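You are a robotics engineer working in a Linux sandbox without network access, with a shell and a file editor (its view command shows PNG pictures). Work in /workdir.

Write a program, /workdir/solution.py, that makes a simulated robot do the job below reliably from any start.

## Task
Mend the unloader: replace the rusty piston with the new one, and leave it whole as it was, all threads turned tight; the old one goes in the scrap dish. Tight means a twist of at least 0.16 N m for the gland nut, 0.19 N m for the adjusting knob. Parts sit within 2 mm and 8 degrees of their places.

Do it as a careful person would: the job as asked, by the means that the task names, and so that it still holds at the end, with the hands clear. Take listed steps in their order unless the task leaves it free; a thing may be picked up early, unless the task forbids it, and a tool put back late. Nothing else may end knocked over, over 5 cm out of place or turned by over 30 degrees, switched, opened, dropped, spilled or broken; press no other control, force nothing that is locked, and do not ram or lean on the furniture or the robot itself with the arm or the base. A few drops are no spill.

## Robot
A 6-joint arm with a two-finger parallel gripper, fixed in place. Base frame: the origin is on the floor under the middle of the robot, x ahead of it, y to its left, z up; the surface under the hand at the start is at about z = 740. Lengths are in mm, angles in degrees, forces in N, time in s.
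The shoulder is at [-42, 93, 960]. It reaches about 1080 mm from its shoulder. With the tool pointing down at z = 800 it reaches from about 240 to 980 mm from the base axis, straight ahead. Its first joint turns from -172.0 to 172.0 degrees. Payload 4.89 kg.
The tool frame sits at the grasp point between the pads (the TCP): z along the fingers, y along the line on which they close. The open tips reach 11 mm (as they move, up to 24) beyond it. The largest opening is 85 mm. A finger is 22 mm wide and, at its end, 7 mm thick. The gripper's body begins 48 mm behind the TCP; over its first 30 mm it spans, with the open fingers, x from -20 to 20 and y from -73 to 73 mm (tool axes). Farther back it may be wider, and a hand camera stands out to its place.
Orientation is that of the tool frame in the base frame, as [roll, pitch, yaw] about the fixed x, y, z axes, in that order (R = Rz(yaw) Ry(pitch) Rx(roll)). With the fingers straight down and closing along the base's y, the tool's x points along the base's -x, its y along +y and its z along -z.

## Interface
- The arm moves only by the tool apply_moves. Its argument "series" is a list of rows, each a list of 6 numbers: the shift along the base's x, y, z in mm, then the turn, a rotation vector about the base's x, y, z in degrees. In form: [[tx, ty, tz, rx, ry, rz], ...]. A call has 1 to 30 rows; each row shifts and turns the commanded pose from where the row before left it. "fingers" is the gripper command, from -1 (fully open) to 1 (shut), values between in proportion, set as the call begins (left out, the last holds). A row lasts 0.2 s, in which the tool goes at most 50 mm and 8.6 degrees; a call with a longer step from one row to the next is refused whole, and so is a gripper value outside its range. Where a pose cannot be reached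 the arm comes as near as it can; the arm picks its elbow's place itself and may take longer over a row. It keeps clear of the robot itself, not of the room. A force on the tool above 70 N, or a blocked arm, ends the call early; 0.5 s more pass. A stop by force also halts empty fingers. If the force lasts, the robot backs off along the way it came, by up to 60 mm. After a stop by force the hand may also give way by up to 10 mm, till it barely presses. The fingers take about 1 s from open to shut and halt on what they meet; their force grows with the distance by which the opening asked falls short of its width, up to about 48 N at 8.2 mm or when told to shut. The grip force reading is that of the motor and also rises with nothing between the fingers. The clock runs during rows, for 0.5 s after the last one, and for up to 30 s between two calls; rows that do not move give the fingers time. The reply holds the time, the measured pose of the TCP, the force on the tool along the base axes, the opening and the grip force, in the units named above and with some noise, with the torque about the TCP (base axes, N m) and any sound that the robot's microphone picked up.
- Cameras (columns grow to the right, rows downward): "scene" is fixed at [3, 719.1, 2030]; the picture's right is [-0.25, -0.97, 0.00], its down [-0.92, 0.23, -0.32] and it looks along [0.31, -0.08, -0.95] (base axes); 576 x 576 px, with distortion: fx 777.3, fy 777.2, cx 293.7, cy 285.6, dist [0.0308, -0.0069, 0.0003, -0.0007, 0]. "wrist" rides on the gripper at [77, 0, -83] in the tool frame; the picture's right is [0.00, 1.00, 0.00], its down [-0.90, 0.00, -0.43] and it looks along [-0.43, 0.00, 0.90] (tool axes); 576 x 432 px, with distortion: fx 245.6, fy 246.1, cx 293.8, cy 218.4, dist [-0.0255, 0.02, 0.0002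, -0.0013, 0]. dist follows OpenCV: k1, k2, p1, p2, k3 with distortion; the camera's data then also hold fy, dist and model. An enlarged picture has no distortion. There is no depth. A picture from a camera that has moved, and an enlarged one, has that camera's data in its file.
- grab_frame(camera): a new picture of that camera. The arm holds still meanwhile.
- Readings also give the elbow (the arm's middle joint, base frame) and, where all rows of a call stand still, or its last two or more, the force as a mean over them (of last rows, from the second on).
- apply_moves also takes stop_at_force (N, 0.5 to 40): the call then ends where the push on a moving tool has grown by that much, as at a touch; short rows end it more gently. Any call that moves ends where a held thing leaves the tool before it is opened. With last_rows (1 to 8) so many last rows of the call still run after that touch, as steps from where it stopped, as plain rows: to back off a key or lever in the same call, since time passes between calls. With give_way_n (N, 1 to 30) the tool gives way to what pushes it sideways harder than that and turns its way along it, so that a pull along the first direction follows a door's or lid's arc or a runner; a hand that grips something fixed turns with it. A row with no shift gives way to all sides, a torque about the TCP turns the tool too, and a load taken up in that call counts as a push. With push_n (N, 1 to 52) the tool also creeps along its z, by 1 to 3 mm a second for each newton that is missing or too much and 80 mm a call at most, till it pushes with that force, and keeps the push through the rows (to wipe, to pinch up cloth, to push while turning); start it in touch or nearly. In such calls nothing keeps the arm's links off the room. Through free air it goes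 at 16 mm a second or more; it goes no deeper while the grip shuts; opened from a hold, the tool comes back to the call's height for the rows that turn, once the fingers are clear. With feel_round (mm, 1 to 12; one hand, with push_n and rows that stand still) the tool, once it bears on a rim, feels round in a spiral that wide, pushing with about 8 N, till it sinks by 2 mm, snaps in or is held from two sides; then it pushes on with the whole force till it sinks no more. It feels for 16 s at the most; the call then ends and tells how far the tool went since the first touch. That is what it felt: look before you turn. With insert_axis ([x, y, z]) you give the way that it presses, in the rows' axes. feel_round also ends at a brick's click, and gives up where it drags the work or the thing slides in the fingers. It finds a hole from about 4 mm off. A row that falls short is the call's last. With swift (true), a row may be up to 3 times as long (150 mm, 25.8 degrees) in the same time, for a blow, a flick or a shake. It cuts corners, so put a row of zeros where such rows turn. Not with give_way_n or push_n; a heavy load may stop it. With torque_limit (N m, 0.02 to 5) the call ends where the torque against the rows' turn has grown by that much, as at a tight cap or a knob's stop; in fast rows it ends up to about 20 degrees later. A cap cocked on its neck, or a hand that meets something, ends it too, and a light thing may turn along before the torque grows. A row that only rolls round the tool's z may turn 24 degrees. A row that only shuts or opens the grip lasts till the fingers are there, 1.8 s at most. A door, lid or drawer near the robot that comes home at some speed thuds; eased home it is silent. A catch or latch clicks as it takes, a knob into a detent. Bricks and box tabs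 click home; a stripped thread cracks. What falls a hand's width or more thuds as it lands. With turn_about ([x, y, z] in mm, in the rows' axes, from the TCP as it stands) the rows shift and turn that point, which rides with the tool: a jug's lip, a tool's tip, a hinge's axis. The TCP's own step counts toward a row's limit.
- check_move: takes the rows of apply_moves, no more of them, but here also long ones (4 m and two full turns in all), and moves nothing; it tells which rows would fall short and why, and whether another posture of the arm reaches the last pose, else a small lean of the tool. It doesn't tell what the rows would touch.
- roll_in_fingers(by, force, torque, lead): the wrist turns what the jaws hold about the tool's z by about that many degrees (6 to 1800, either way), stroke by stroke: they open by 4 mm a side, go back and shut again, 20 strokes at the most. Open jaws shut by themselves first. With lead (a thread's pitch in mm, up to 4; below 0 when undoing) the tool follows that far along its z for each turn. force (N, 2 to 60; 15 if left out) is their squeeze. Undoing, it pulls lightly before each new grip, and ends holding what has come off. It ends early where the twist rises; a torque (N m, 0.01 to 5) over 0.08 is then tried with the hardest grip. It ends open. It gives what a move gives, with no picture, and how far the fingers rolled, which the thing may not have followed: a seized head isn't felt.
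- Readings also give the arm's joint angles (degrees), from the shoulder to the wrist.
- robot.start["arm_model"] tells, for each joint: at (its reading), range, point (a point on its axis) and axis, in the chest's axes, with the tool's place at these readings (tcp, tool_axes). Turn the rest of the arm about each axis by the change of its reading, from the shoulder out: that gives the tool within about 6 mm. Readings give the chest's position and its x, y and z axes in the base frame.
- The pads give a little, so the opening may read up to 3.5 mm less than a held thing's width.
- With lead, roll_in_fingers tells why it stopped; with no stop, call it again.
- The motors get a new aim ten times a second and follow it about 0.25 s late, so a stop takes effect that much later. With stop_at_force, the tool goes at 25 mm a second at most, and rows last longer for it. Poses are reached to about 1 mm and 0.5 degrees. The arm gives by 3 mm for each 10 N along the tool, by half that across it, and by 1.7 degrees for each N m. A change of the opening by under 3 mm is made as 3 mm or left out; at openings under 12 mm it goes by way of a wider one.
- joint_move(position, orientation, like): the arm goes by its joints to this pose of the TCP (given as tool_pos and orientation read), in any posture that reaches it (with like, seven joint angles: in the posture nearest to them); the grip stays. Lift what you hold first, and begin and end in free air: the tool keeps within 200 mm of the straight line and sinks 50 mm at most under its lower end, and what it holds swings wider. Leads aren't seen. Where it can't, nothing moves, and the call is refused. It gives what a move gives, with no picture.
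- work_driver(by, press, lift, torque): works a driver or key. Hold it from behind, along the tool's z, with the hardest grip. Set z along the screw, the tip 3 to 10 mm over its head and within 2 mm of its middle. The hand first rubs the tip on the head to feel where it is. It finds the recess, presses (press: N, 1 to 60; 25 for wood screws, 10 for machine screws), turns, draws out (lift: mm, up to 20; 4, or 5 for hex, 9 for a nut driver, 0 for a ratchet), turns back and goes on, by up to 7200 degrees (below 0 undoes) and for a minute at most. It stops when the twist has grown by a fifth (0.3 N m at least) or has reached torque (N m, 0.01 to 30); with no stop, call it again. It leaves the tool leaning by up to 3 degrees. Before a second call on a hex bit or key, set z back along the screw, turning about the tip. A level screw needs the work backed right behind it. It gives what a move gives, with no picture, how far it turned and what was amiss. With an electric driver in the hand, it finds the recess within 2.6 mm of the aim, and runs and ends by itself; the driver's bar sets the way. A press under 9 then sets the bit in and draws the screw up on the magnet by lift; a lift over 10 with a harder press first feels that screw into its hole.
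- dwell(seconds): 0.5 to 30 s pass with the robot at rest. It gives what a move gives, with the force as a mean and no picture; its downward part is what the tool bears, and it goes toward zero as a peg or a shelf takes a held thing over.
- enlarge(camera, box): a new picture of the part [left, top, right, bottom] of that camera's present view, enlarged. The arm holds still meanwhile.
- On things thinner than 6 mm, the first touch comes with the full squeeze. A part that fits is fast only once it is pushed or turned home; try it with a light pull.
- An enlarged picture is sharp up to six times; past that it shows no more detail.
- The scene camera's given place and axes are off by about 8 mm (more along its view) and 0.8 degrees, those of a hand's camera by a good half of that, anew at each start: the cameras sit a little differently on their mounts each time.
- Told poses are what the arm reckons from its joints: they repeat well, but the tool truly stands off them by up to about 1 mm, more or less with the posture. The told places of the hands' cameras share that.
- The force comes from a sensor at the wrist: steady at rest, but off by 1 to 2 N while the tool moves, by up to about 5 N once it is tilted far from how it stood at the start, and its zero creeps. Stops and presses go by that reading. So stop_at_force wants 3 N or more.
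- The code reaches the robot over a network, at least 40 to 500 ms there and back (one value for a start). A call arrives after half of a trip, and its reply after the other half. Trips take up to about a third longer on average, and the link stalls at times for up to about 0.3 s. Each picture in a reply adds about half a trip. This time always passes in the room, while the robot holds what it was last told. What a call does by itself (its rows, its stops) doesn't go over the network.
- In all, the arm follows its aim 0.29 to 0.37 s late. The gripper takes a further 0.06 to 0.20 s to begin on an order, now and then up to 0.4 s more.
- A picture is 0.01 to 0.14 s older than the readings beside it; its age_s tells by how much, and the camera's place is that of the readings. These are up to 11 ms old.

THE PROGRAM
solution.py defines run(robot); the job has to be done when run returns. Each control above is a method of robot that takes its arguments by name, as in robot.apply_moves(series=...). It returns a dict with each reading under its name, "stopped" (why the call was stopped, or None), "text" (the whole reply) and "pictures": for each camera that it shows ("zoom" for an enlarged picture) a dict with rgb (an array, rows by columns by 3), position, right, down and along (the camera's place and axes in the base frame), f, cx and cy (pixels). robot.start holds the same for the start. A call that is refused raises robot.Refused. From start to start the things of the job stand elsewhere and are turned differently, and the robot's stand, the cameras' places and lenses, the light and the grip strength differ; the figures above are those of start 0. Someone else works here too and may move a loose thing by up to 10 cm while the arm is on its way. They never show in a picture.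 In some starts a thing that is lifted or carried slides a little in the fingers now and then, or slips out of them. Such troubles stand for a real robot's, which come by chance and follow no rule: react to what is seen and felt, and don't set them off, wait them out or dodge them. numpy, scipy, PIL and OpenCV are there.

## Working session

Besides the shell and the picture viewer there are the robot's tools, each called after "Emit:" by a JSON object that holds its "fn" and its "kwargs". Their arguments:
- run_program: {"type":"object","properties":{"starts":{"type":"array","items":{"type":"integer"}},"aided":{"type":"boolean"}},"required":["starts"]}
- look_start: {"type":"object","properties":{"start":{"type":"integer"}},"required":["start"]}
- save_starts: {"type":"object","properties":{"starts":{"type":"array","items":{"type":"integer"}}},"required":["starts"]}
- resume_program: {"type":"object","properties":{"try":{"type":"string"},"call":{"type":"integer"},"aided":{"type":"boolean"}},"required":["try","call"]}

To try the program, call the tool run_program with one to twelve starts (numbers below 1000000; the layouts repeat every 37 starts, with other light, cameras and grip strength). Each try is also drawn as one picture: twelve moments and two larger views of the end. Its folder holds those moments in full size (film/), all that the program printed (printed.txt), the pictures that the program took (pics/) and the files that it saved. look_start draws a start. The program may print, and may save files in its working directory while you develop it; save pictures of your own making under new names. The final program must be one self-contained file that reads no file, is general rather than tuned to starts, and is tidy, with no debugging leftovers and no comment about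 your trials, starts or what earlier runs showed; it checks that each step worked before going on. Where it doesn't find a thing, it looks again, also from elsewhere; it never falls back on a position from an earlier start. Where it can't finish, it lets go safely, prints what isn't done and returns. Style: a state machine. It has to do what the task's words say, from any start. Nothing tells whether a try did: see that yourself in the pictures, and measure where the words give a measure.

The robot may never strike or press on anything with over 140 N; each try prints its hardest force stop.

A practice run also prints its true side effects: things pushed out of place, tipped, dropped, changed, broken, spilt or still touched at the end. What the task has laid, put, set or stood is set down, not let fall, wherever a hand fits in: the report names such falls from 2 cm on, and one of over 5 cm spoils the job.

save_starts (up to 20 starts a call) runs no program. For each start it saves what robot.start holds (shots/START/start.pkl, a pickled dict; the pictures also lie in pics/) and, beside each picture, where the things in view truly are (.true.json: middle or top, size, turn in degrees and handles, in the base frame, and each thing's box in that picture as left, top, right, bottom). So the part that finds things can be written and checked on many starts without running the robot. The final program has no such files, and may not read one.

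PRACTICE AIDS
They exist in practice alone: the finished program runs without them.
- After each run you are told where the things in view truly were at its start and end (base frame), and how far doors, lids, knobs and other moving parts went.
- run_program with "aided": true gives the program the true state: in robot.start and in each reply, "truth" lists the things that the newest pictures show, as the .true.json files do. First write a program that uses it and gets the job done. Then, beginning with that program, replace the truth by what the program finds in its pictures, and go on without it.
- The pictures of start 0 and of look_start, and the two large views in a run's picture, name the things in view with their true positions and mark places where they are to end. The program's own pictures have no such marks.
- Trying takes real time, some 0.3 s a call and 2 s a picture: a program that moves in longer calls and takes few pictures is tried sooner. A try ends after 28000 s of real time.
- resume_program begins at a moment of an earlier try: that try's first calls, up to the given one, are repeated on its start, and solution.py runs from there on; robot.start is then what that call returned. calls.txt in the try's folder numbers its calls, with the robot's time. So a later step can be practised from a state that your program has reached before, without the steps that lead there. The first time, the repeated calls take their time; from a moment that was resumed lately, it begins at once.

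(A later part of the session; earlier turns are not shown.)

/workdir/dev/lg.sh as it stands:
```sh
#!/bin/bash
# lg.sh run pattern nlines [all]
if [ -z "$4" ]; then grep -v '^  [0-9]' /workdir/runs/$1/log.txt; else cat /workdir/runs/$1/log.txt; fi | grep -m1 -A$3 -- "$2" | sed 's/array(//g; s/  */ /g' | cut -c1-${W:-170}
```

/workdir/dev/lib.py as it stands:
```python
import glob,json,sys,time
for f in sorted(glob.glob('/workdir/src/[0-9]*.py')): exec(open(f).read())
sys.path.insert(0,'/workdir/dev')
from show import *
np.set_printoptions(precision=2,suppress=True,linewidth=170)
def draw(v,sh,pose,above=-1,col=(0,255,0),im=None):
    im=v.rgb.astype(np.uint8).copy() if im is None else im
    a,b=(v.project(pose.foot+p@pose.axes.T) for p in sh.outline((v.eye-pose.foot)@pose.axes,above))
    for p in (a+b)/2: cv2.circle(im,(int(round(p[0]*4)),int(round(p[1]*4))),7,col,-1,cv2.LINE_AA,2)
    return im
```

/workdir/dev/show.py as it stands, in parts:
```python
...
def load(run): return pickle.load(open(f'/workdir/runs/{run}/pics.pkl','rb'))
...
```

```bash
cd /workdir && W=200 bash dev/lg.sh 021_start4 "== PARK park the valve spring" 26 all; echo; W=200 bash dev/lg.sh 021_start11 "== UNSCREW" 62 all | cut -c1-190
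```

```text
== PARK park the valve spring n=148 t=251.7
PLAN [ 484.9 -652.3 765.8] yaw-home=0 tilt=12.9 ([ 481.8, -647.6, 740.3]),)
 150 256.1 n=15 p=[484.8, -652.3, 797.2] o=[179.9, -12.9, 123.0] F=[0.1, -0.6, 0.0] T=0.02 w=21.7 g=37.5 
HELD 151 valve spring moved [0. 0. 0.] mid=[ 481.7 -647.5 790.3] lean=0 err=[-1.3 2.5 5.3] tilt=13
 152 257.3 n=1 p=[484.6, -652.5, 792.1] o=[179.9, -12.9, 123.0] F=[0.8, -0.7, -0.6] T=0.03 w=21.7 g=38.2 
 153 259.3 n=6 p=[484.9, -652.6, 771.1] o=[179.9, -12.9, 123.0] F=[0.2, -0.6, -0.1] T=0.05 w=21.7 g=38.3 
 154 260.6 n=10 p=[484.9, -652.7, 769.5] o=[179.9, -12.9, 123.0] F=[-0.1, -0.7, 0.6] T=0.04 w=21.7 g=37.8 stopped in row 4: FORCE
HELD 155 valve spring moved [0. 0. 0.] mid=[ 481.8 -647.9 762.6] lean=0 err=[-1.2 2.1 5.6] tilt=13
PRINT Setback in PARK: the valve spring did not come down on the bench.
 156 264.2 n=13 p=[484.9, -652.5, 935.0] o=[179.9, -12.9, 123.0] F=[-0.1, -0.4, -0.5] T=0.01 w=21.7 g=38.0 
== PARK park the valve spring n=156 t=264.2
PLAN [ 594.5 -362.7 765.8] yaw-home=0 tilt=12.9 ([ 589.8, -359.6, 740.3]),)
 158 268.9 n=17 p=[594.7, -363.0, 797.5] o=[179.9, -12.7, 145.5] F=[0.0, -0.9, -0.1] T=0.0 w=21.7 g=38.2 
HELD 159 valve spring moved [0. 0. 0.] mid=[ 590. -359.8 790.6] lean=0 err=[-2. 1.2 5.6] tilt=13
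 160 270.1 n=1 p=[594.7, -363.3, 791.9] o=[179.9, -12.7, 146.0] F=[0.3, -0.4, -0.2] T=0.02 w=21.7 g=38.1 
 161 272.0 n=6 p=[594.5, -363.1, 770.8] o=[179.9, -12.8, 146.0] F=[0.6, -0.3, -0.1] T=0.04 w=21.7 g=38.0 
 162 273.4 n=10 p=[594.7, -363.0, 769.6] o=[179.9, -12.7, 146.0] F=[0.4, -0.5, 0.7] T=0.04 w=21.7 g=38.2 stopped in row 4: FORCE
HELD 163 valve spring moved [0. 0. 0.] mid=[ 590. -359.8 762.7] lean=0 err=[-2. 1.2 5.7] tilt=13
PRINT Setback in PARK: the valve spring did not come down on the bench.
 164 277.0 n=13 p=[594.1, -362.5, 934.9] o=[179.9, -12.8, 146.0] F=[0.1, -0.8, -0.9] T=-0.02 w=21.7 g=38.1 
== PARK park the valve spring n=164 t=277.0
PLAN [ 811.2 -381.8 765.8] yaw-home=45 tilt=12.9 ([ 805.8, -383.6, 740.3]),)
 166 281.0 n=13 p=[811.1, -381.7, 797.5] o=[179.9, -13.0, -162.3] F=[-0.1, -0.4, -0.5] T=-0.01 w=21.7 g=37.9 
HELD 167 valve spring moved [0. 0. 0.] mid=[ 805.7 -383.4 790.6] lean=0 err=[-2.3 -1.4 5.6] tilt=13
 168 282.3 n=1 p=[811.3, -381.7, 791.4] o=[180.0, -13.0, -162.3] F=[0.0, -0.5, -0.2] T=0.0 w=21.7 g=37.8 
 169 284.2 n=6 p=[811.4, -382.0, 770.8] o=[179.9, -13.0, -162.3] F=[0.0, 0.0, -0.4] T=0.01 w=21.7 g=38.6 
 170 285.7 n=10 p=[811.4, -382.0, 769.6] o=[179.9, -13.0, -162.3] F=[0.2, -0.5, 0.4] T=-0.01 w=21.7 g=38.7 stopped in row 4: FORCE

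== UNSCREW park the adjusting knob n=54 t=96.5
 55 99.9 n=13 p=[455.0, 779.7, 876.2] o=[-179.9, 0.1, -1.8] F=[-3.4, 1.0, 1.1] T=-0.03 w=50.5 g=34.2 
 56 102.0 n=6 p=[455.0, 779.7, 876.2] o=[-179.9, 0.1, -1.8] F=[-2.91, 2.43, -2.52] T=-0.02 w=50.5 g=34.4 
 57 103.0 n=1 p=[455.0, 779.7, 876.2] o=[-179.9, 0.1, -1.8] F=[-3.0, 2.2, 1.0] T=-0.03 w=50.5 g=34.3 
 58 105.1 n=2 p=[454.9, 779.8, 876.2] o=[-179.9, 0.1, -1.7] F=[0.82, 0.13, 0.13] T=0.01 w=61.7 g=0.0 
 59 108.6 n=13 p=[456.7, 779.1, 876.8] o=[179.9, 0.1, 118.0] F=[0.3, -0.2, 0.1] T=0.04 w=61.7 g=0.0 
 60 110.4 n=2 p=[456.3, 778.9, 877.2] o=[180.0, 0.1, 118.0] F=[-0.73, -1.49, 0.42] T=0.02 w=50.5 g=33.0 
 61 113.9 n=13 p=[455.1, 779.9, 878.1] o=[-179.9, 0.1, -1.8] F=[-4.7, 0.8, 0.7] T=-0.03 w=50.5 g=32.6 
 62 116.0 n=6 p=[455.1, 779.8, 878.1] o=[-179.9, 0.2, -1.8] F=[-3.63, 2.45, -2.96] T=-0.03 w=50.5 g=32.6 
 63 117.0 n=1 p=[455.1, 779.8, 878.1] o=[-179.9, 0.2, -1.8] F=[-3.6, 2.3, 0.1] T=-0.03 w=50.5 g=33.2 
 64 119.1 n=2 p=[455.1, 779.9, 878.1] o=[-179.9, 0.2, -1.7] F=[0.43, 0.2, -0.39] T=0.0 w=61.7 g=0.1 
 65 122.6 n=13 p=[456.8, 779.1, 877.8] o=[179.9, 0.2, 118.1] F=[0.7, 0.3, -0.5] T=0.01 w=61.7 g=0.0 
 66 124.2 n=2 p=[456.5, 778.9, 878.0] o=[180.0, 0.2, 118.1] F=[-0.18, -0.37, 0.09] T=0.0 w=50.5 g=33.5 
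 67 127.7 n=13 p=[454.9, 779.6, 879.0] o=[-179.9, 0.2, -1.9] F=[-4.0, 0.4, 0.6] T=-0.04 w=50.5 g=33.2 
 68 129.8 n=6 p=[454.9, 779.5, 879.0] o=[-179.9, 0.2, -1.8] F=[-3.37, 1.77, -3.05] T=-0.03 w=50.5 g=33.1 
== LIFT park the adjusting knob n=68 t=129.8
 69 131.3 n=8 p=[455.6, 779.7, 887.7] o=[179.8, 0.9, -1.6] F=[2.9, 6.4, -3.6] T=-0.05 w=50.5 g=33.0 stops so far: 1, the hardest at 70 N | stopped in row 5: the force on the tool passed its 
PRINT Setback in LIFT: the adjusting knob was caught on the way up.
 70 133.4 n=2 p=[454.8, 778.5, 888.2] o=[-179.7, 0.9, -2.0] F=[0.6, 0.2, -0.1] T=0.02 w=66.3 g=0.0 stops so far: 1, the hardest at 70 N
 72 137.5 n=3 p=[454.8, 779.0, 936.7] o=[-179.7, 0.9, -1.9] F=[0.9, 0.8, -0.7] T=0.0 w=66.3 g=0.0 stops so far: 1, the hardest at 70 N
== SEARCH park the adjusting knob n=72 t=137.5
 73 140.2 n=9 p=[455.7, 778.9, 936.6] o=[-179.7, 0.2, -57.2] F=[0.7, -0.7, -0.5] T=-0.01 w=66.3 g=0.0 stops so far: 1, the hardest at 70 N
 75 144.7 n=17 p=[455.6, 779.0, 936.6] o=[-179.7, 0.0, -177.0] F=[0.5, 0.4, 0.0] T=0.0 w=66.7 g=0.0 stops so far: 1, the hardest at 70 N
SEE 76 adjusting knob True 0.38 mid=[455.9 779.4 856.1] lean=0 err=[ 0.9 -0.6 0.1] tilt=0
== PICK park the adjusting knob n=76 t=144.7
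PLAN [455.9 779.4 877.4] yaw-home=0 tilt=0.0 (66,)
 78 146.5 n=2 p=[455.6, 779.0, 936.7] o=[-179.7, 0.0, -177.0] F=[0.0, 0.3, -0.3] T=0.01 w=66.7 g=0.0 stops so far: 1, the hardest at 70 N
 79 149.4 n=10 p=[455.5, 779.0, 932.7] o=[-179.7, -0.1, -117.1] F=[1.0, -0.6, 1.2] T=0.0 w=66.3 g=0.1 stops so far: 1, the hardest at 70 N
 80 151.8 n=8 p=[455.9, 779.1, 933.0] o=[-179.7, 0.0, 117.9] F=[0.2, 0.2, 0.7] T=0.01 w=66.3 g=0.1 stops so far: 1, the hardest at 70 N
 81 152.9 n=1 p=[455.8, 779.1, 932.9] o=[-179.7, 0.0, 117.9] F=[0.3, 0.0, 0.2] T=0.01 w=66.7 g=0.1 stops so far: 1, the hardest at 70 N
 82 156.8 n=15 p=[455.6, 779.2, 878.1] o=[-179.7, 0.0, 117.9] F=[0.6, 0.3, 0.5] T=0.05 w=66.3 g=0.1 stops so far: 1, the hardest at 70 N
 83 158.6 n=2 p=[456.0, 779.5, 878.5] o=[-179.8, 0.0, 117.9] F=[1.45, 1.09, 0.75] T=0.02 w=50.5 g=33.1 stops so far: 1, the hardest at 70 N
== UNSCREW park the adjusting knob n=83 t=158.6
 84 162.1 n=13 p=[455.5, 779.6, 879.5] o=[-179.7, -0.1, -2.1] F=[0.2, 2.9, 0.6] T=-0.04 w=50.5 g=32.7 stops so far: 1, the hardest at 70 N
 85 164.2 n=6 p=[455.5, 779.6, 879.5] o=[-179.7, -0.1, -2.0] F=[0.67, 3.62, -2.58] T=-0.03 w=50.5 g=33.0 stops so far: 1, the hardest at 70 N
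 86 165.2 n=1 p=[455.5, 779.6, 879.5] o=[-179.7, -0.1, -2.0] F=[0.4, 3.4, 0.6] T=-0.04 w=50.5 g=33.4 stops so far: 1, the hardest at 70 N
 87 166.9 n=2 p=[455.4, 778.7, 879.8] o=[-179.7, -0.1, -2.0] F=[0.55, 0.67, 0.33] T=0.02 w=61.7 g=0.0 stops so far: 1, the hardest at 70 N
 88 170.3 n=13 p=[455.8, 779.0, 880.1] o=[-179.9, 0.0, 118.0] F=[-0.5, 0.0, 0.0] T=0.01 w=61.7 g=0.1 stops so far: 1, the hardest at 70 N
 89 172.0 n=2 p=[456.4, 779.2, 880.4] o=[180.0, 0.0, 118.1] F=[0.63, 0.59, 0.65] T=0.0 w=50.5 g=33.0 stops so far: 1, the hardest at 70 N
 90 175.5 n=13 p=[455.5, 779.5, 881.2] o=[-179.9, 0.1, -2.0] F=[-0.8, 2.5, 1.5] T=-0.05 w=50.5 g=32.6 stops so far: 1, the hardest at 70 N
 91 177.5 n=6 p=[455.5, 779.5, 881.2] o=[-179.9, 0.1, -2.0] F=[-0.12, 3.82, -2.18] T=-0.03 w=50.5 g=33.3 stops so far: 1, the hardest at 70 N
== LIFT park the adjusting knob n=91 t=177.5
 92 179.1 n=8 p=[455.0, 780.0, 887.6] o=[179.8, 0.8, -1.7] F=[4.7, 5.6, -2.8] T=-0.03 w=49.9 g=32.1 stops so far: 2, the hardest at 70 N | stopped in row 5: the force on the tool passed its 
PRINT Setback in LIFT: the adjusting knob was caught on the way up.
 93 181.2 n=2 p=[454.2, 778.8, 888.6] o=[179.8, 0.8, -2.1] F=[0.9, -0.2, 0.1] T=-0.01 w=66.3 g=0.1 stops so far: 2, the hardest at 70 N
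 95 185.3 n=3 p=[454.0, 778.6, 937.5] o=[179.8, 0.8, -2.1] F=[0.5, 0.5, -0.3] T=0.01 w=66.3 g=0.0 stops so far: 2, the hardest at 70 N
== SEARCH park the adjusting knob n=95 t=185.3
 96 187.9 n=9 p=[455.9, 778.0, 937.9] o=[179.8, 0.3, -57.2] F=[0.1, -0.5, 0.1] T=0.01 w=66.3 g=0.1 stops so far: 2, the hardest at 70 N
 98 192.4 n=17 p=[455.9, 778.1, 937.4] o=[179.8, 0.1, -177.1] F=[0.7, -0.2, 0.2] T=0.01 w=66.3 g=0.2 stops so far: 2, the hardest at 70 N
SEE 99 adjusting knob True 0.36 mid=[456.3 779.4 858.2] lean=0 err=[ 1.3 -0.6 0.2] tilt=0
== PICK park the adjusting knob n=99 t=192.4
PLAN [456.3 779.4 879.5] yaw-home=0 tilt=0.0 (66,)
 101 194.3 n=2 p=[455.9, 778.1, 937.4] o=[179.8, 0.1, -177.1] F=[0.6, -0.3, 0.2] T=0.01 w=66.3 g=0.2 stops so far: 2, the hardest at 70 N
 102 197.1 n=10 p=[455.7, 778.2, 936.2] o=[179.8, 0.1, -117.2] F=[0.3, 0.2, 0.1] T=0.0 w=66.3 g=0.0 stops so far: 2, the hardest at 70 N
 103 199.6 n=8 p=[455.9, 778.1, 936.1] o=[-179.9, -0.2, 118.0] F=[0.5, -0.1, 0.5] T=0.02 w=66.3 g=0.0 stops so far: 2, the hardest at 70 N
 104 200.7 n=1 p=[455.6, 779.2, 935.2] o=[-179.9, -0.2, 118.0] F=[0.0, 0.1, -0.1] T=0.0 w=66.3 g=0.1 stops so far: 2, the hardest at 70 N
 105 204.5 n=15 p=[456.4, 779.1, 880.5] o=[-179.9, -0.2, 118.0] F=[0.6, 0.2, 0.3] T=0.04 w=66.3 g=0.0 stops so far: 2, the hardest at 70 N
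 106 206.2 n=2 p=[456.3, 779.1, 880.8] o=[-179.8, -0.2, 118.0] F=[0.57, -0.21, 0.82] T=0.05 w=49.9 g=32.8 stops so far: 2, the hardest at 70 N
== UNSCREW park the adjusting knob n=106 t=206.2
 107 209.6 n=13 p=[455.9, 779.5, 881.9] o=[-179.7, 0.1, -2.0] F=[-2.2, 1.9, 0.6] T=0.03 w=49.9 g=33.0 stops so far: 2, the hardest at 70 N
 108 211.7 n=6 p=[455.5, 779.7, 883.7] o=[-179.8, 0.0, -2.1] F=[-0.18, -0.08, -0.77] T=0.02 w=49.9 g=33.1 stops so far: 2, the hardest at 70 N
== LIFT park the adjusting knob n=108 t=211.7
 109 214.2 n=8 p=[456.3, 779.0, 977.3] o=[-179.8, -0.1, -2.1] F=[0.8, -0.3, -1.0] T=0.01 w=49.9 g=32.8 stops so far: 2, the hardest at 70 N
```

```bash
cd /workdir && W=170 bash dev/lg.sh 021_start4 "== PICK park the valve spring" 14 all; echo; grep -v '^  [0-9]' runs/021_start8/log.txt | grep -A14 'SEE 190' | sed 's/array(//g; s/  */ /g' | cut -c1-150; echo;  grep -v '^  [0-9]' runs/021_start10/log.txt | grep -A50 'SEE 263' | sed 's/array(//g; s/  */ /g' | cut -c1-150
```

```text
== PICK park the valve spring n=139 t=238.3
PLAN [ 729.8 -555.6 872.9] yaw-home=0 tilt=0.0 (38,)
 141 239.7 n=2 p=[662.2, -371.7, 787.2] o=[-180.0, 0.0, 148.5] F=[0.03, 0.25, -1.09] T=0.01 w=37.4 g=0.2 
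 142 243.2 n=14 p=[730.0, -555.8, 929.0] o=[-179.8, 0.0, 140.4] F=[0.3, 0.3, -0.8] T=0.02 w=37.4 g=0.1 
SEE 143 valve spring True 0.38 mid=[ 730.1 -555.4 860.3] lean=0 err=[ 0.1 -0.4 0.3] tilt=0
 144 244.2 n=1 p=[730.1, -555.7, 929.1] o=[-179.8, 0.0, 140.4] F=[0.0, 0.2, -0.5] T=0.02 w=37.4 g=0.0 
 145 248.0 n=15 p=[729.7, -555.9, 872.8] o=[-179.8, 0.0, 140.4] F=[-0.3, 0.2, -0.4] T=0.0 w=37.4 g=0.2 
 146 249.7 n=2 p=[729.7, -555.9, 873.0] o=[-179.8, 0.0, 140.4] F=[-0.2, 0.22, -0.18] T=0.01 w=21.7 g=37.8 
== LIFT park the valve spring n=146 t=249.7
 147 251.7 n=6 p=[729.8, -555.8, 938.9] o=[-179.8, 0.0, 140.4] F=[-0.1, -0.1, -1.0] T=0.0 w=21.7 g=38.4 
HELD 148 valve spring moved [-0.4 0.3 5.1] mid=[ 726.7 -553.3 930.9] lean=13 err=[-3.3 1.7 4.9] tilt=0
== PARK park the valve spring n=148 t=251.7
PLAN [ 484.9 -652.3 765.8] yaw-home=0 tilt=12.9 ([ 481.8, -647.6, 740.3]),)
 150 256.1 n=15 p=[484.8, -652.3, 797.2] o=[179.9, -12.9, 123.0] F=[0.1, -0.6, 0.0] T=0.02 w=21.7 g=37.5 
HELD 151 valve spring moved [0. 0. 0.] mid=[ 481.7 -647.5 790.3] lean=0 err=[-1.3 2.5 5.3] tilt=13

SEE 190 valve spring True 0.37 mid=[ 479.5 -599.7 750.2] lean=90 err=[-0.5 -0.7 -0.8] tilt=90
== PICK park the valve spring n=190 t=350.7
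PLAN [ 475.1 -594. 767.1] yaw-home=2 tilt=-35.0 (38,)
REST [ 479.5 -599.7 750.2] 0.3s
SEE 194 valve spring True 0.36 mid=[ 479.8 -600. 750.2] lean=90 err=[-0.2 -1. -0.8] tilt=90
== LIFT park the valve spring n=199 t=365.8
HELD 201 valve spring moved [-1.5 2.1 3.7] mid=[ 476.9 -596.4 913. ] lean=119 err=[-3.1 2.6 -4. ] tilt=90
== PARK park the valve spring n=201 t=369.2
PLAN [ 491.3 -562.8 767.4] yaw-home=0 tilt=26.1 ([ 481.1, -549.5, 739.6]),)
HELD 204 valve spring moved [-0.5 0.7 1.7] mid=[ 480.4 -548.4 788. ] lean=0 err=[-4.6 4.6 3. ] tilt=29
HELD 207 valve spring moved [0. 0. 0.] mid=[ 481.2 -549.6 761.1] lean=0 err=[-3.8 4.4 3.1] tilt=29
PRINT Setback in PARK: the valve spring did not come down on the bench.
== PARK park the valve spring n=208 t=382.4
PLAN [ 655.9 -409. 765.7] yaw-home=-134 tilt=26.0 ([ 673.1, -405.5, 739.6]),)
HELD 211 valve spring moved [0. 0. 0.] mid=[ 673.2 -405.6 786. ] lean=0 err=[5.2 0.4 3. ] tilt=29

SEE 263 rusty piston True 0.30 mid=[ 690.5 -342.5 760.4] lean=79 err=[-0.5 -0.5 -0.6] tilt=77
== PICK scrap the rusty piston n=263 t=529.1
PLAN [ 695. -371.2 777.7] yaw-home=-51 tilt=0.0 (31.0,)
REST [ 690.5 -342.5 760.4] 0.7s
SEE 267 rusty piston True 0.33 mid=[ 690.7 -343. 760.4] lean=79 err=[-0.3 -1. -0.6] tilt=77
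PRINT Setback in PICK: the fingers were blocked on the way to the rusty piston.
== SEARCH scrap the rusty piston n=272 t=553.9
REST [ 695.6 -371.2 788.4] 5.1s
SEE 278 rusty piston True 0.27 mid=[ 690.5 -342.3 759.7] lean=78 err=[-0.5 -0.3 -1.3] tilt=77
== PICK scrap the rusty piston n=278 t=563.3
PLAN [ 695. -370.9 777.5] yaw-home=129 tilt=0.0 (24.0,)
REST [ 690.5 -342.3 759.7] 0.8s
SEE 282 rusty piston True 0.36 mid=[ 690.2 -340.3 759.7] lean=78 err=[-0.8 1.7 -1.3] tilt=77
PRINT Setback in PICK: the fingers were blocked on the way to the rusty piston.
== SEARCH scrap the rusty piston n=287 t=586.1
REST [ 694.4 -368.6 789. ] 6.1s
SEE 293 rusty piston True 0.27 mid=[ 690.8 -342.3 763.2] lean=89 err=[-0.2 -0.3 2.2] tilt=77
== PICK scrap the rusty piston n=293 t=600.4
PLAN [ 696.4 -378.1 772. ] yaw-home=-50 tilt=35.0 (24.0,)
REST [ 690.8 -342.3 750.9] 0.7s
SEE 297 rusty piston True 0.24 mid=[ 690.8 -341. 750.9] lean=92 err=[ -0.2 1. -10.1] tilt=77
PRINT Setback in PICK: the fingers were blocked on the way to the rusty piston.
== SEARCH scrap the rusty piston n=302 t=625.4
REST [ 695.6 -376.6 784. ] 5.7s
SEE 308 rusty piston True 0.29 mid=[ 692. -342.5 759.8] lean=77 err=[-0. -0.5 -1.2] tilt=77
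== PICK scrap the rusty piston n=308 t=635.8
PLAN [ 695.3 -362.7 774.8] yaw-home=129 tilt=45.0 (31.0,)
REST [ 692. -342.5 759.8] 0.6s
SEE 312 rusty piston True 0.32 mid=[ 691.7 -342.3 759.8] lean=77 err=[-0.3 -0.3 -1.2] tilt=77
PRINT Setback in PICK: the fingers were blocked on the way to the rusty piston.
== SEARCH scrap the rusty piston n=317 t=660.2
REST [ 695.2 -362.4 789.1] 4.9s
SEE 324 rusty piston True 0.28 mid=[ 692.2 -342.2 762.4] lean=87 err=[ 0.2 -0.2 1.4] tilt=77
== PICK scrap the rusty piston n=324 t=675.7
PLAN [ 697. -371.3 770. ] yaw-home=-50 tilt=0.0 (24.0,)
REST [ 692.2 -342.2 750.9] 0.7s
SEE 328 rusty piston True 0.21 mid=[ 692.8 -342.1 750.9] lean=92 err=[ 0.8 -0.1 -10.1] tilt=77
PRINT Setback in PICK: the fingers were blocked on the way to the rusty piston.
== SEARCH scrap the rusty piston n=333 t=699.9
REST [ 697.8 -371.7 789. ] 9.5s
SEE 339 rusty piston True 0.30 mid=[ 692.3 -342.4 758.8] lean=79 err=[-0.7 -0.4 -2.2] tilt=77
== PICK scrap the rusty piston n=339 t=709.4
PLAN [ 696. -364.4 773.9] yaw-home=-51 tilt=-35.0 (31.0,)
REST [ 692.3 -342.4 758.8] 0.7s
SEE 343 rusty piston True 0.25 mid=[ 692.4 -343.5 758.8] lean=79 err=[-0.6 -1.5 -2.2] tilt=77
PRINT Setback in PICK: the fingers were blocked on the way to the rusty piston.
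== SEARCH scrap the rusty piston n=348 t=734.1
REST [ 696.3 -365.2 790.4] 6.1s
SEE 354 rusty piston True 0.27 mid=[ 692.9 -342.3 763. ] lean=88 err=[-0.1 -0.3 2. ] tilt=77
== PICK scrap the rusty piston n=354 t=744.4
PLAN [ 697.8 -371.4 770. ] yaw-home=130 tilt=0.0 (31.0,)
```

```bash
cd /workdir && cat dev/show.py; cat > /tmp/v.py <<'E'
exec(open('/workdir/dev/lib.py').read())
import pickle
def pic(run,n):
    for m,p in pickle.load(open(f'/workdir/runs/{run}/pics.pkl','rb')):
        if m['n']==n: return m,list(p.values())[0]
ims=[]
for run,n in (('021_start4',148),('021_start4',151),('021_start9',183),('021_start11',363),('021_start12',277),('021_start10',267)):
    m,p=pic(run,n); ims.append(p['rgb'])
im=np.vstack([np.hstack(ims[:3]),np.hstack(ims[3:])])
cv2.imwrite('/tmp/o.png',cv2.resize(im[...,::-1],None,fx=0.75,fy=0.75))
E
python3 /tmp/v.py
```

```text
import pickle,sys,cv2,numpy as np
def load(run): return pickle.load(open(f'/workdir/runs/{run}/pics.pkl','rb'))
def mont(items,out,cols,w=288):
    ims=[]
    for tag,im in items:
        im=np.ascontiguousarray(im); h=w*3//4
        s=min(w/im.shape[1],h/im.shape[0]); im=cv2.resize(im,None,fx=s,fy=s,interpolation=cv2.INTER_AREA)
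        c=np.zeros((h,w,3),np.uint8); c[:min(h,im.shape[0]),:min(w,im.shape[1])]=im[:h,:w]
        cv2.putText(c,tag,(3,12),0,.4,(0,0,0),3); cv2.putText(c,tag,(3,12),0,.4,(0,255,0),1); ims.append(c)
    while len(ims)%cols: ims.append(np.zeros_like(ims[0]))
    cv2.imwrite(out,np.vstack([np.hstack(ims[i:i+cols]) for i in range(0,len(ims),cols)])[...,::-1])
if __name__=='__main__':
    P=load(sys.argv[1]); keys=sys.argv[2].split(',')
    mont([(f"{m['n']} {m['tag']}",list(p.values())[0]['rgb']) for m,p in P if any(m['tag'].startswith(k) for k in keys)],'/tmp/m.png',int(sys.argv[3]),int(sys.argv[4]) if len(sys.argv)>4 else 288)
```

View /tmp/o.png

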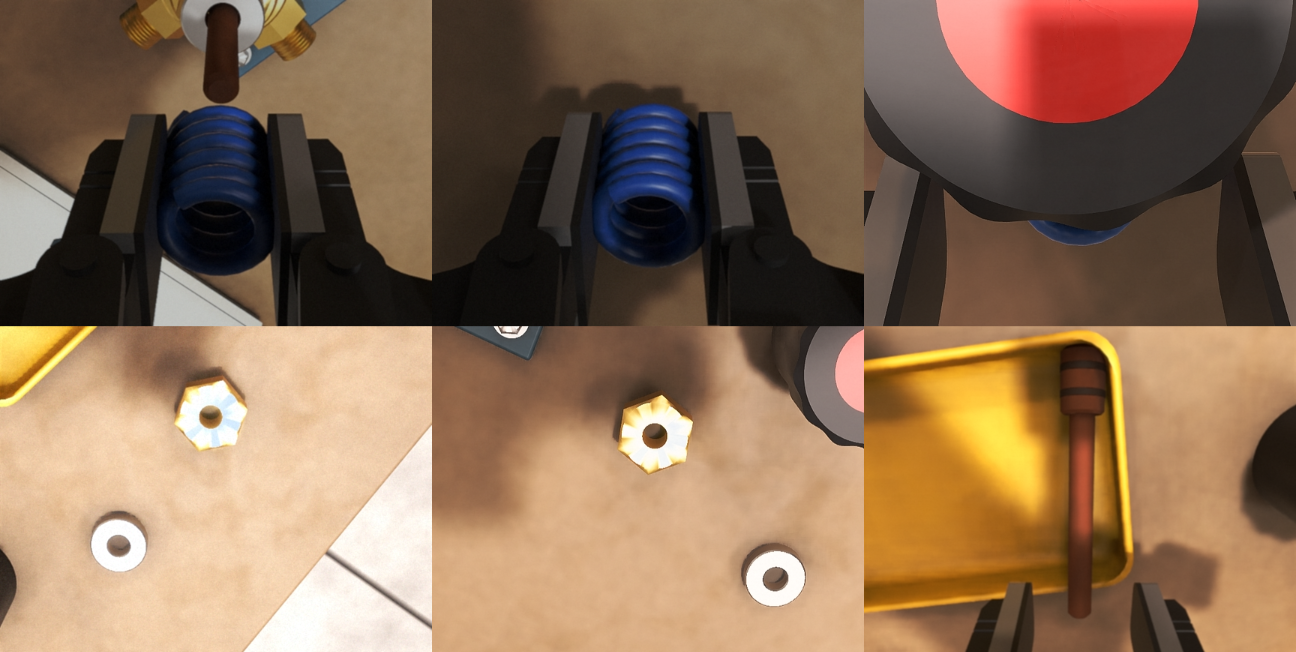

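```bash
cd /workdir && sed -n 250,266p src/40_job.py; for f in runs/*/log.txt; do grep -n -i -B2 'left the\|leaves the\|no longer\|slipp' $f | grep -v DROP | grep -i '^[0-9]*[-:]  [0-9].*\(left\|longer\|slip\)' | sed "s|^|$f |" | cut -c1-260; done | head -20
```

```text
        return self.examine(part, places + [self.holder] * (self.holder is not None) + [self.valve])

    def held_pose(self, part, believed):
        """The pose of the part in the fingers. A slide shows exactly; any other change only if it is plain."""
        view = self.arm.zoom(part.middle(believed) - UP * 6, part.shape.size + 14)
        matcher = self.matcher(part, believed, [view], free=True)
        ahead, across, along = self.arm.axes.T
        slid = matcher.fit([believed], grid((UP, np.arange(-part.bite - 20, 6, 0.5))), [UP, across], [])
        turned = [believed.turned(across * angle, part.grip) for angle in around(30, 5)]
        moved = matcher.fit(turned, grid((ahead, around(9, 1)), (along, np.arange(-5, 22, 1.0))),
                            [ahead, across, along], [across])
        if moved[0] > max(slid[0] + 0.13, part.match):
            return moved[1].shifted(across * ((believed.foot - moved[1].foot) @ across))
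        drop = slid[1].foot[2] - believed.foot[2]
        return believed.shifted(UP * drop) if abs(drop) > 2 and slid[0] > 0.7 * part.match else believed


runs/014_start1/log.txt 301:  284 565.9 p=[319.8, 600.1, 921.0] o=[-179.9, 0.1, -112.4] F=[-0.2, 0.2, 0.0] T=[-0.04, -0.04, -0.01] w=14.4 g=0.1 stopped in row 6: the held thing left the tool; the commanded pose is now the measured one
runs/014_start13/log.txt 117:  111 197.4 p=[679.8, -504.2, 921.0] o=[179.8, -0.1, 141.0] F=[0.1, -0.5, -0.1] T=[0.05, 0.03, 0.0] w=17.2 g=0.1 stopped in row 9: the held thing left the tool; the commanded pose is now the measured one
runs/017_start5/log.txt 199:  193 388.0 n=6 p=[628.8, -556.0, 942.4] o=[-179.9, -0.1, -91.2] F=[0.3, -0.1, 0.8] T=-0.02 w=17.0 g=0.1 stopped in row 6: the held thing left the tool; the commanded pose is now the measured one
runs/018_start1/log.txt 234:  224 447.1 n=2 p=[409.0, 523.4, 777.6] o=[-179.9, -0.2, -77.3] F=[0.08, -0.23, 4.61] T=-0.02 w=0.0 g=38.3 stopped in row 2: the held thing left the tool; the commanded pose is now the measured one
runs/018_start7/log.txt 213:  204 431.5 n=6 p=[451.1, 772.5, 939.9] o=[-179.9, 44.8, -116.9] F=[-1.4, -0.9, 0.2] T=-0.16 w=0.0 g=28.8 stopped in row 5: the held thing left the tool; the commanded pose is now the measured one
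```

```bash
cd /workdir && sed -n 297,302p runs/014_start1/log.txt | cut -c1-120; sed -n 113,118p runs/014_start13/log.txt | cut -c1-120; sed -n 196,200p runs/017_start5/log.txt | cut -c1-120; sed -n 210,214p runs/018_start7/log.txt | cut -c1-120; grep -B4 -m1 'Setback in LIFT: it slipped' runs/021_start11/log.txt | cut -c1-220; grep -h 'HELD' runs/01[4-9]*/log.txt runs/02*/log.txt | grep -v 'moved \[0. 0. 0.\]' | sed 's/  */ /g' | cut -c1-130
```

```text
  280 559.9 p=[320.1, 600.1, 765.2] o=[-179.9, 0.1, -112.4] F=[0.3, -0.1, 0.3] T=[0.01, 0.05, -0.01] w=42.5 g=0.0 
  281 561.9 p=[320.1, 600.1, 765.3] o=[-179.9, 0.1, -112.4] F=[0.37, -0.06, 0.6] T=[0.0, 0.04, -0.01] w=25.2 g=47.7 
  282 563.5 p=[320.2, 600.3, 780.5] o=[-179.9, 0.1, -112.4] F=[0.2, 0.1, -0.2] T=[-0.01, 0.01, -0.02] w=25.2 g=47.7 
PIC hand2 spring washer 283 [('new piston', [455.0, 680.0, 843.0], 0), ('spring washer', [320.0, 601.0, 760.0], 0), ('gl
  284 565.9 p=[319.8, 600.1, 921.0] o=[-179.9, 0.1, -112.4] F=[-0.2, 0.2, 0.0] T=[-0.04, -0.04, -0.01] w=14.4 g=0.1 stop
LOST 14.4
PIC stack 107 [('new piston', [545.0, -545.0, 790.0], 0), ('spring washer', [680.0, -505.0, 841.0], 0), ('gland nut', [6
  108 192.3 p=[679.8, -504.2, 861.3] o=[179.9, 0.3, 141.0] F=[-0.2, -0.1, 0.4] T=[0.01, -0.02, 0.02] w=42.4 g=0.1 
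  109 194.8 p=[679.8, -504.3, 861.6] o=[179.8, -0.2, 141.0] F=[-0.45, 0.12, 0.7] T=[-0.06, -0.02, 0.02] w=25.6 g=30.2 
PIC hand0 spring washer 110 [('new piston', [545.0, -545.0, 790.0], 0), ('spring washer', [680.0, -504.0, 841.0], 1), ('
  111 197.4 p=[679.8, -504.2, 921.0] o=[179.8, -0.1, 141.0] F=[0.1, -0.5, -0.1] T=[0.05, 0.03, 0.0] w=17.2 g=0.1 stopped
LOST 17.2
  191 383.7 n=13 p=[628.6, -556.3, 853.9] o=[-179.9, 0.0, -91.2] F=[0.3, -0.5, 0.9] T=-0.01 w=26.6 g=35.0 
  192 385.9 n=6 p=[628.9, -556.2, 856.3] o=[-179.9, 0.0, -91.2] F=[0.57, -0.15, 0.32] T=-0.03 w=26.6 g=35.6 
== LIFT park the gland nut n=192 t=385.9
  193 388.0 n=6 p=[628.8, -556.0, 942.4] o=[-179.9, -0.1, -91.2] F=[0.3, -0.1, 0.8] T=-0.02 w=17.0 g=0.1 stopped in row 
PRINT Setback in LIFT: it slipped out of the fingers.
  202 427.6 n=14 p=[451.1, 772.7, 881.0] o=[-179.9, 44.8, -116.9] F=[-0.8, -0.8, 1.2] T=-0.08 w=31.2 g=0.1 
  203 429.6 n=2 p=[451.1, 772.7, 881.0] o=[-179.9, 44.8, -116.9] F=[-0.9, -0.79, 1.34] T=-0.08 w=8.8 g=39.5 
== LIFT scrap the rusty piston n=203 t=429.6
  204 431.5 n=6 p=[451.1, 772.5, 939.9] o=[-179.9, 44.8, -116.9] F=[-1.4, -0.9, 0.2] T=-0.16 w=0.0 g=28.8 stopped in row
PRINT Setback in LIFT: it slipped out of the fingers.
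  242 441.7 n=13 p=[455.0, 779.6, 851.5] o=[-179.8, 0.1, -1.9] F=[-1.3, 1.2, 1.2] T=0.01 w=26.7 g=32.7 stops so far: 2, the hardest at 70 N
  243 443.8 n=6 p=[455.0, 779.6, 851.5] o=[-179.8, 0.2, -1.8] F=[-0.15, 2.96, -2.71] T=0.02 w=26.7 g=32.9 stops so far: 2, the hardest at 70 N
== LIFT park the gland nut n=243 t=443.8
  244 445.3 n=7 p=[454.9, 779.4, 864.8] o=[180.0, 0.7, -1.8] F=[0.8, -0.2, 0.6] T=0.05 w=17.1 g=0.0 stops so far: 3, the hardest at 70 N | stopped in row 5: the force on the tool passed its limit at 70 N (the readings ar
PRINT Setback in LIFT: it slipped out of the fingers.
HELD 83 adjusting knob moved [ 0. 0. -2.1] mid=[ 628. -556.7 954.2] lean=0 err=[-1. -0.7 0.2] tilt=0
HELD 92 adjusting knob moved [ 0. 0. -2.8] mid=[ 632.2 -408.1 813.7] lean=0 err=[-1.8 -1.1 1.7] tilt=0
HELD 121 valve spring moved [ 0. 0. -2.] mid=[ 431.4 -597.6 784. ] lean=0 err=[ 0.4 -0.6 1. ] tilt=0
HELD 251 gland nut moved [ 0. 0. -3.7] mid=[ 611.3 -608.8 917.5] lean=0 err=[ 0.3 0.2 -0.5] tilt=0
HELD 339 gland nut moved [0. 0. 2.3] mid=[ 679. -505. 922.7] lean=0 err=[-1. 0. -0.3] tilt=0
HELD 523 valve spring moved [0. 0. 3.6] mid=[ 679.4 -505.4 928.2] lean=0 err=[ 0.4 -1.4 -1.8] tilt=0
HELD 544 valve spring moved [0. 0. 2.8] mid=[ 678.1 -504.1 927.7] lean=0 err=[ 0.1 -0.1 -1.3] tilt=0
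HELD 565 valve spring moved [0. 0. 3.5] mid=[ 678.9 -504.2 928.4] lean=0 err=[-0.1 -0.2 -1.6] tilt=0
HELD 232 rusty piston moved [ 0. 0. -7.4] mid=[ 555.8 -471.6 914.6] lean=95 err=[-1.2 0.4 -3.4] tilt=92
HELD 235 rusty piston moved [0. 0. 4.3] mid=[ 556.4 -471.7 808. ] lean=88 err=[-0.6 -0.7 1. ] tilt=85
HELD 221 rusty piston moved [ 0. 0. -2.1] mid=[292.8 761.6 809.9] lean=77 err=[-0.2 -0.4 -2.1] tilt=75
HELD 109 top washer moved [-0.6 2.1 -2.1] mid=[409.6 616.3 773.7] lean=3 err=[-0.4 1.3 -2.3] tilt=0
HELD 160 valve spring moved [0. 0. 2.2] mid=[457.1 679.7 928.6] lean=0 err=[ 0.1 -0.3 -0.4] tilt=0
HELD 244 gland nut moved [ 0. 0. -2.] mid=[455.3 679.9 919.5] lean=0 err=[ 0.3 -0.1 -1.5] tilt=0
HELD 112 top washer moved [ 1.6 -1.3 -1.2] mid=[ 679.7 -505.9 913.3] lean=2 err=[-0.3 -0.9 -1.7] tilt=0
HELD 148 valve spring moved [ 0. 0. -2.3] mid=[ 679.3 -504.3 923. ] lean=0 err=[-0.7 -0.3 -0. ] tilt=0
HELD 238 gland nut moved [ 0. 0. -2.7] mid=[ 678.7 -504.4 918. ] lean=0 err=[-1.3 0.6 -1. ] tilt=0
HELD 293 rusty piston moved [0. 0. 7.9] mid=[ 534.2 -435.6 926.3] lean=92 err=[ 1.2 -0.6 -10.7] tilt=73
HELD 296 rusty piston moved [ 0. 0. -2.] mid=[ 480.5 -402.4 802.9] lean=88 err=[ 1.5 0.6 -12.1] tilt=69
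HELD 540 valve spring moved [ 0. 0. -3.3] mid=[363.5 303.7 923. ] lean=90 err=[ 0.5 -0.3 -3. ] tilt=90
HELD 148 valve spring moved [-0.9 0.7 6.9] mid=[ 725.4 -501.5 932.5] lean=16 err=[-4.6 3.5 6.5] tilt=0
HELD 170 valve spring moved [-0.6 -1.1 7.8] mid=[453.9 774.7 933.1] lean=16 err=[-1.1 -5.3 7.1] tilt=0
HELD 151 top washer moved [ 1.5 -0.7 -1.9] mid=[ 781.2 -333.8 773.9] lean=2 err=[ 1.2 -0.8 -2.1] tilt=180
HELD 148 valve spring moved [-0.4 0.3 5.1] mid=[ 726.7 -553.3 930.9] lean=13 err=[-3.3 1.7 4.9] tilt=0
HELD 154 valve spring moved [-1.3 0.9 7.9] mid=[ 724.8 -501.7 932.6] lean=14 err=[-5.2 3.3 6.6] tilt=0
HELD 201 valve spring moved [-1.5 2.1 3.7] mid=[ 476.9 -596.4 913. ] lean=119 err=[-3.1 2.6 -4. ] tilt=90
HELD 204 valve spring moved [-0.5 0.7 1.7] mid=[ 480.4 -548.4 788. ] lean=0 err=[-4.6 4.6 3. ] tilt=29
HELD 215 valve spring moved [-0.7 -0.1 -0.4] mid=[ 673. -405.9 760.6] lean=0 err=[5. 0.1 2.6] tilt=29
HELD 220 valve spring moved [-0.3 -0.7 0. ] mid=[ 804.6 -358.2 785.5] lean=0 err=[-3.4 -6.2 2.5] tilt=29
HELD 257 valve spring moved [0. 0. 2.1] mid=[ 360.3 -297.6 789.3] lean=0 err=[-5.7 4.4 5.3] tilt=29
HELD 264 valve spring moved [-0.6 -0.3 -1.6] mid=[ 468.1 -706. 786.8] lean=0 err=[4.1 3. 2.8] tilt=29
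HELD 352 valve spring moved [-0.1 0.9 -0.6] mid=[ 625.6 -477.7 761.6] lean=0 err=[-0.4 -5.7 3.6] tilt=29
HELD 148 valve spring moved [-1.9 -0.9 6.9] mid=[541.9 235.1 932.4] lean=15 err=[-6.1 -1.9 6.4] tilt=0
```

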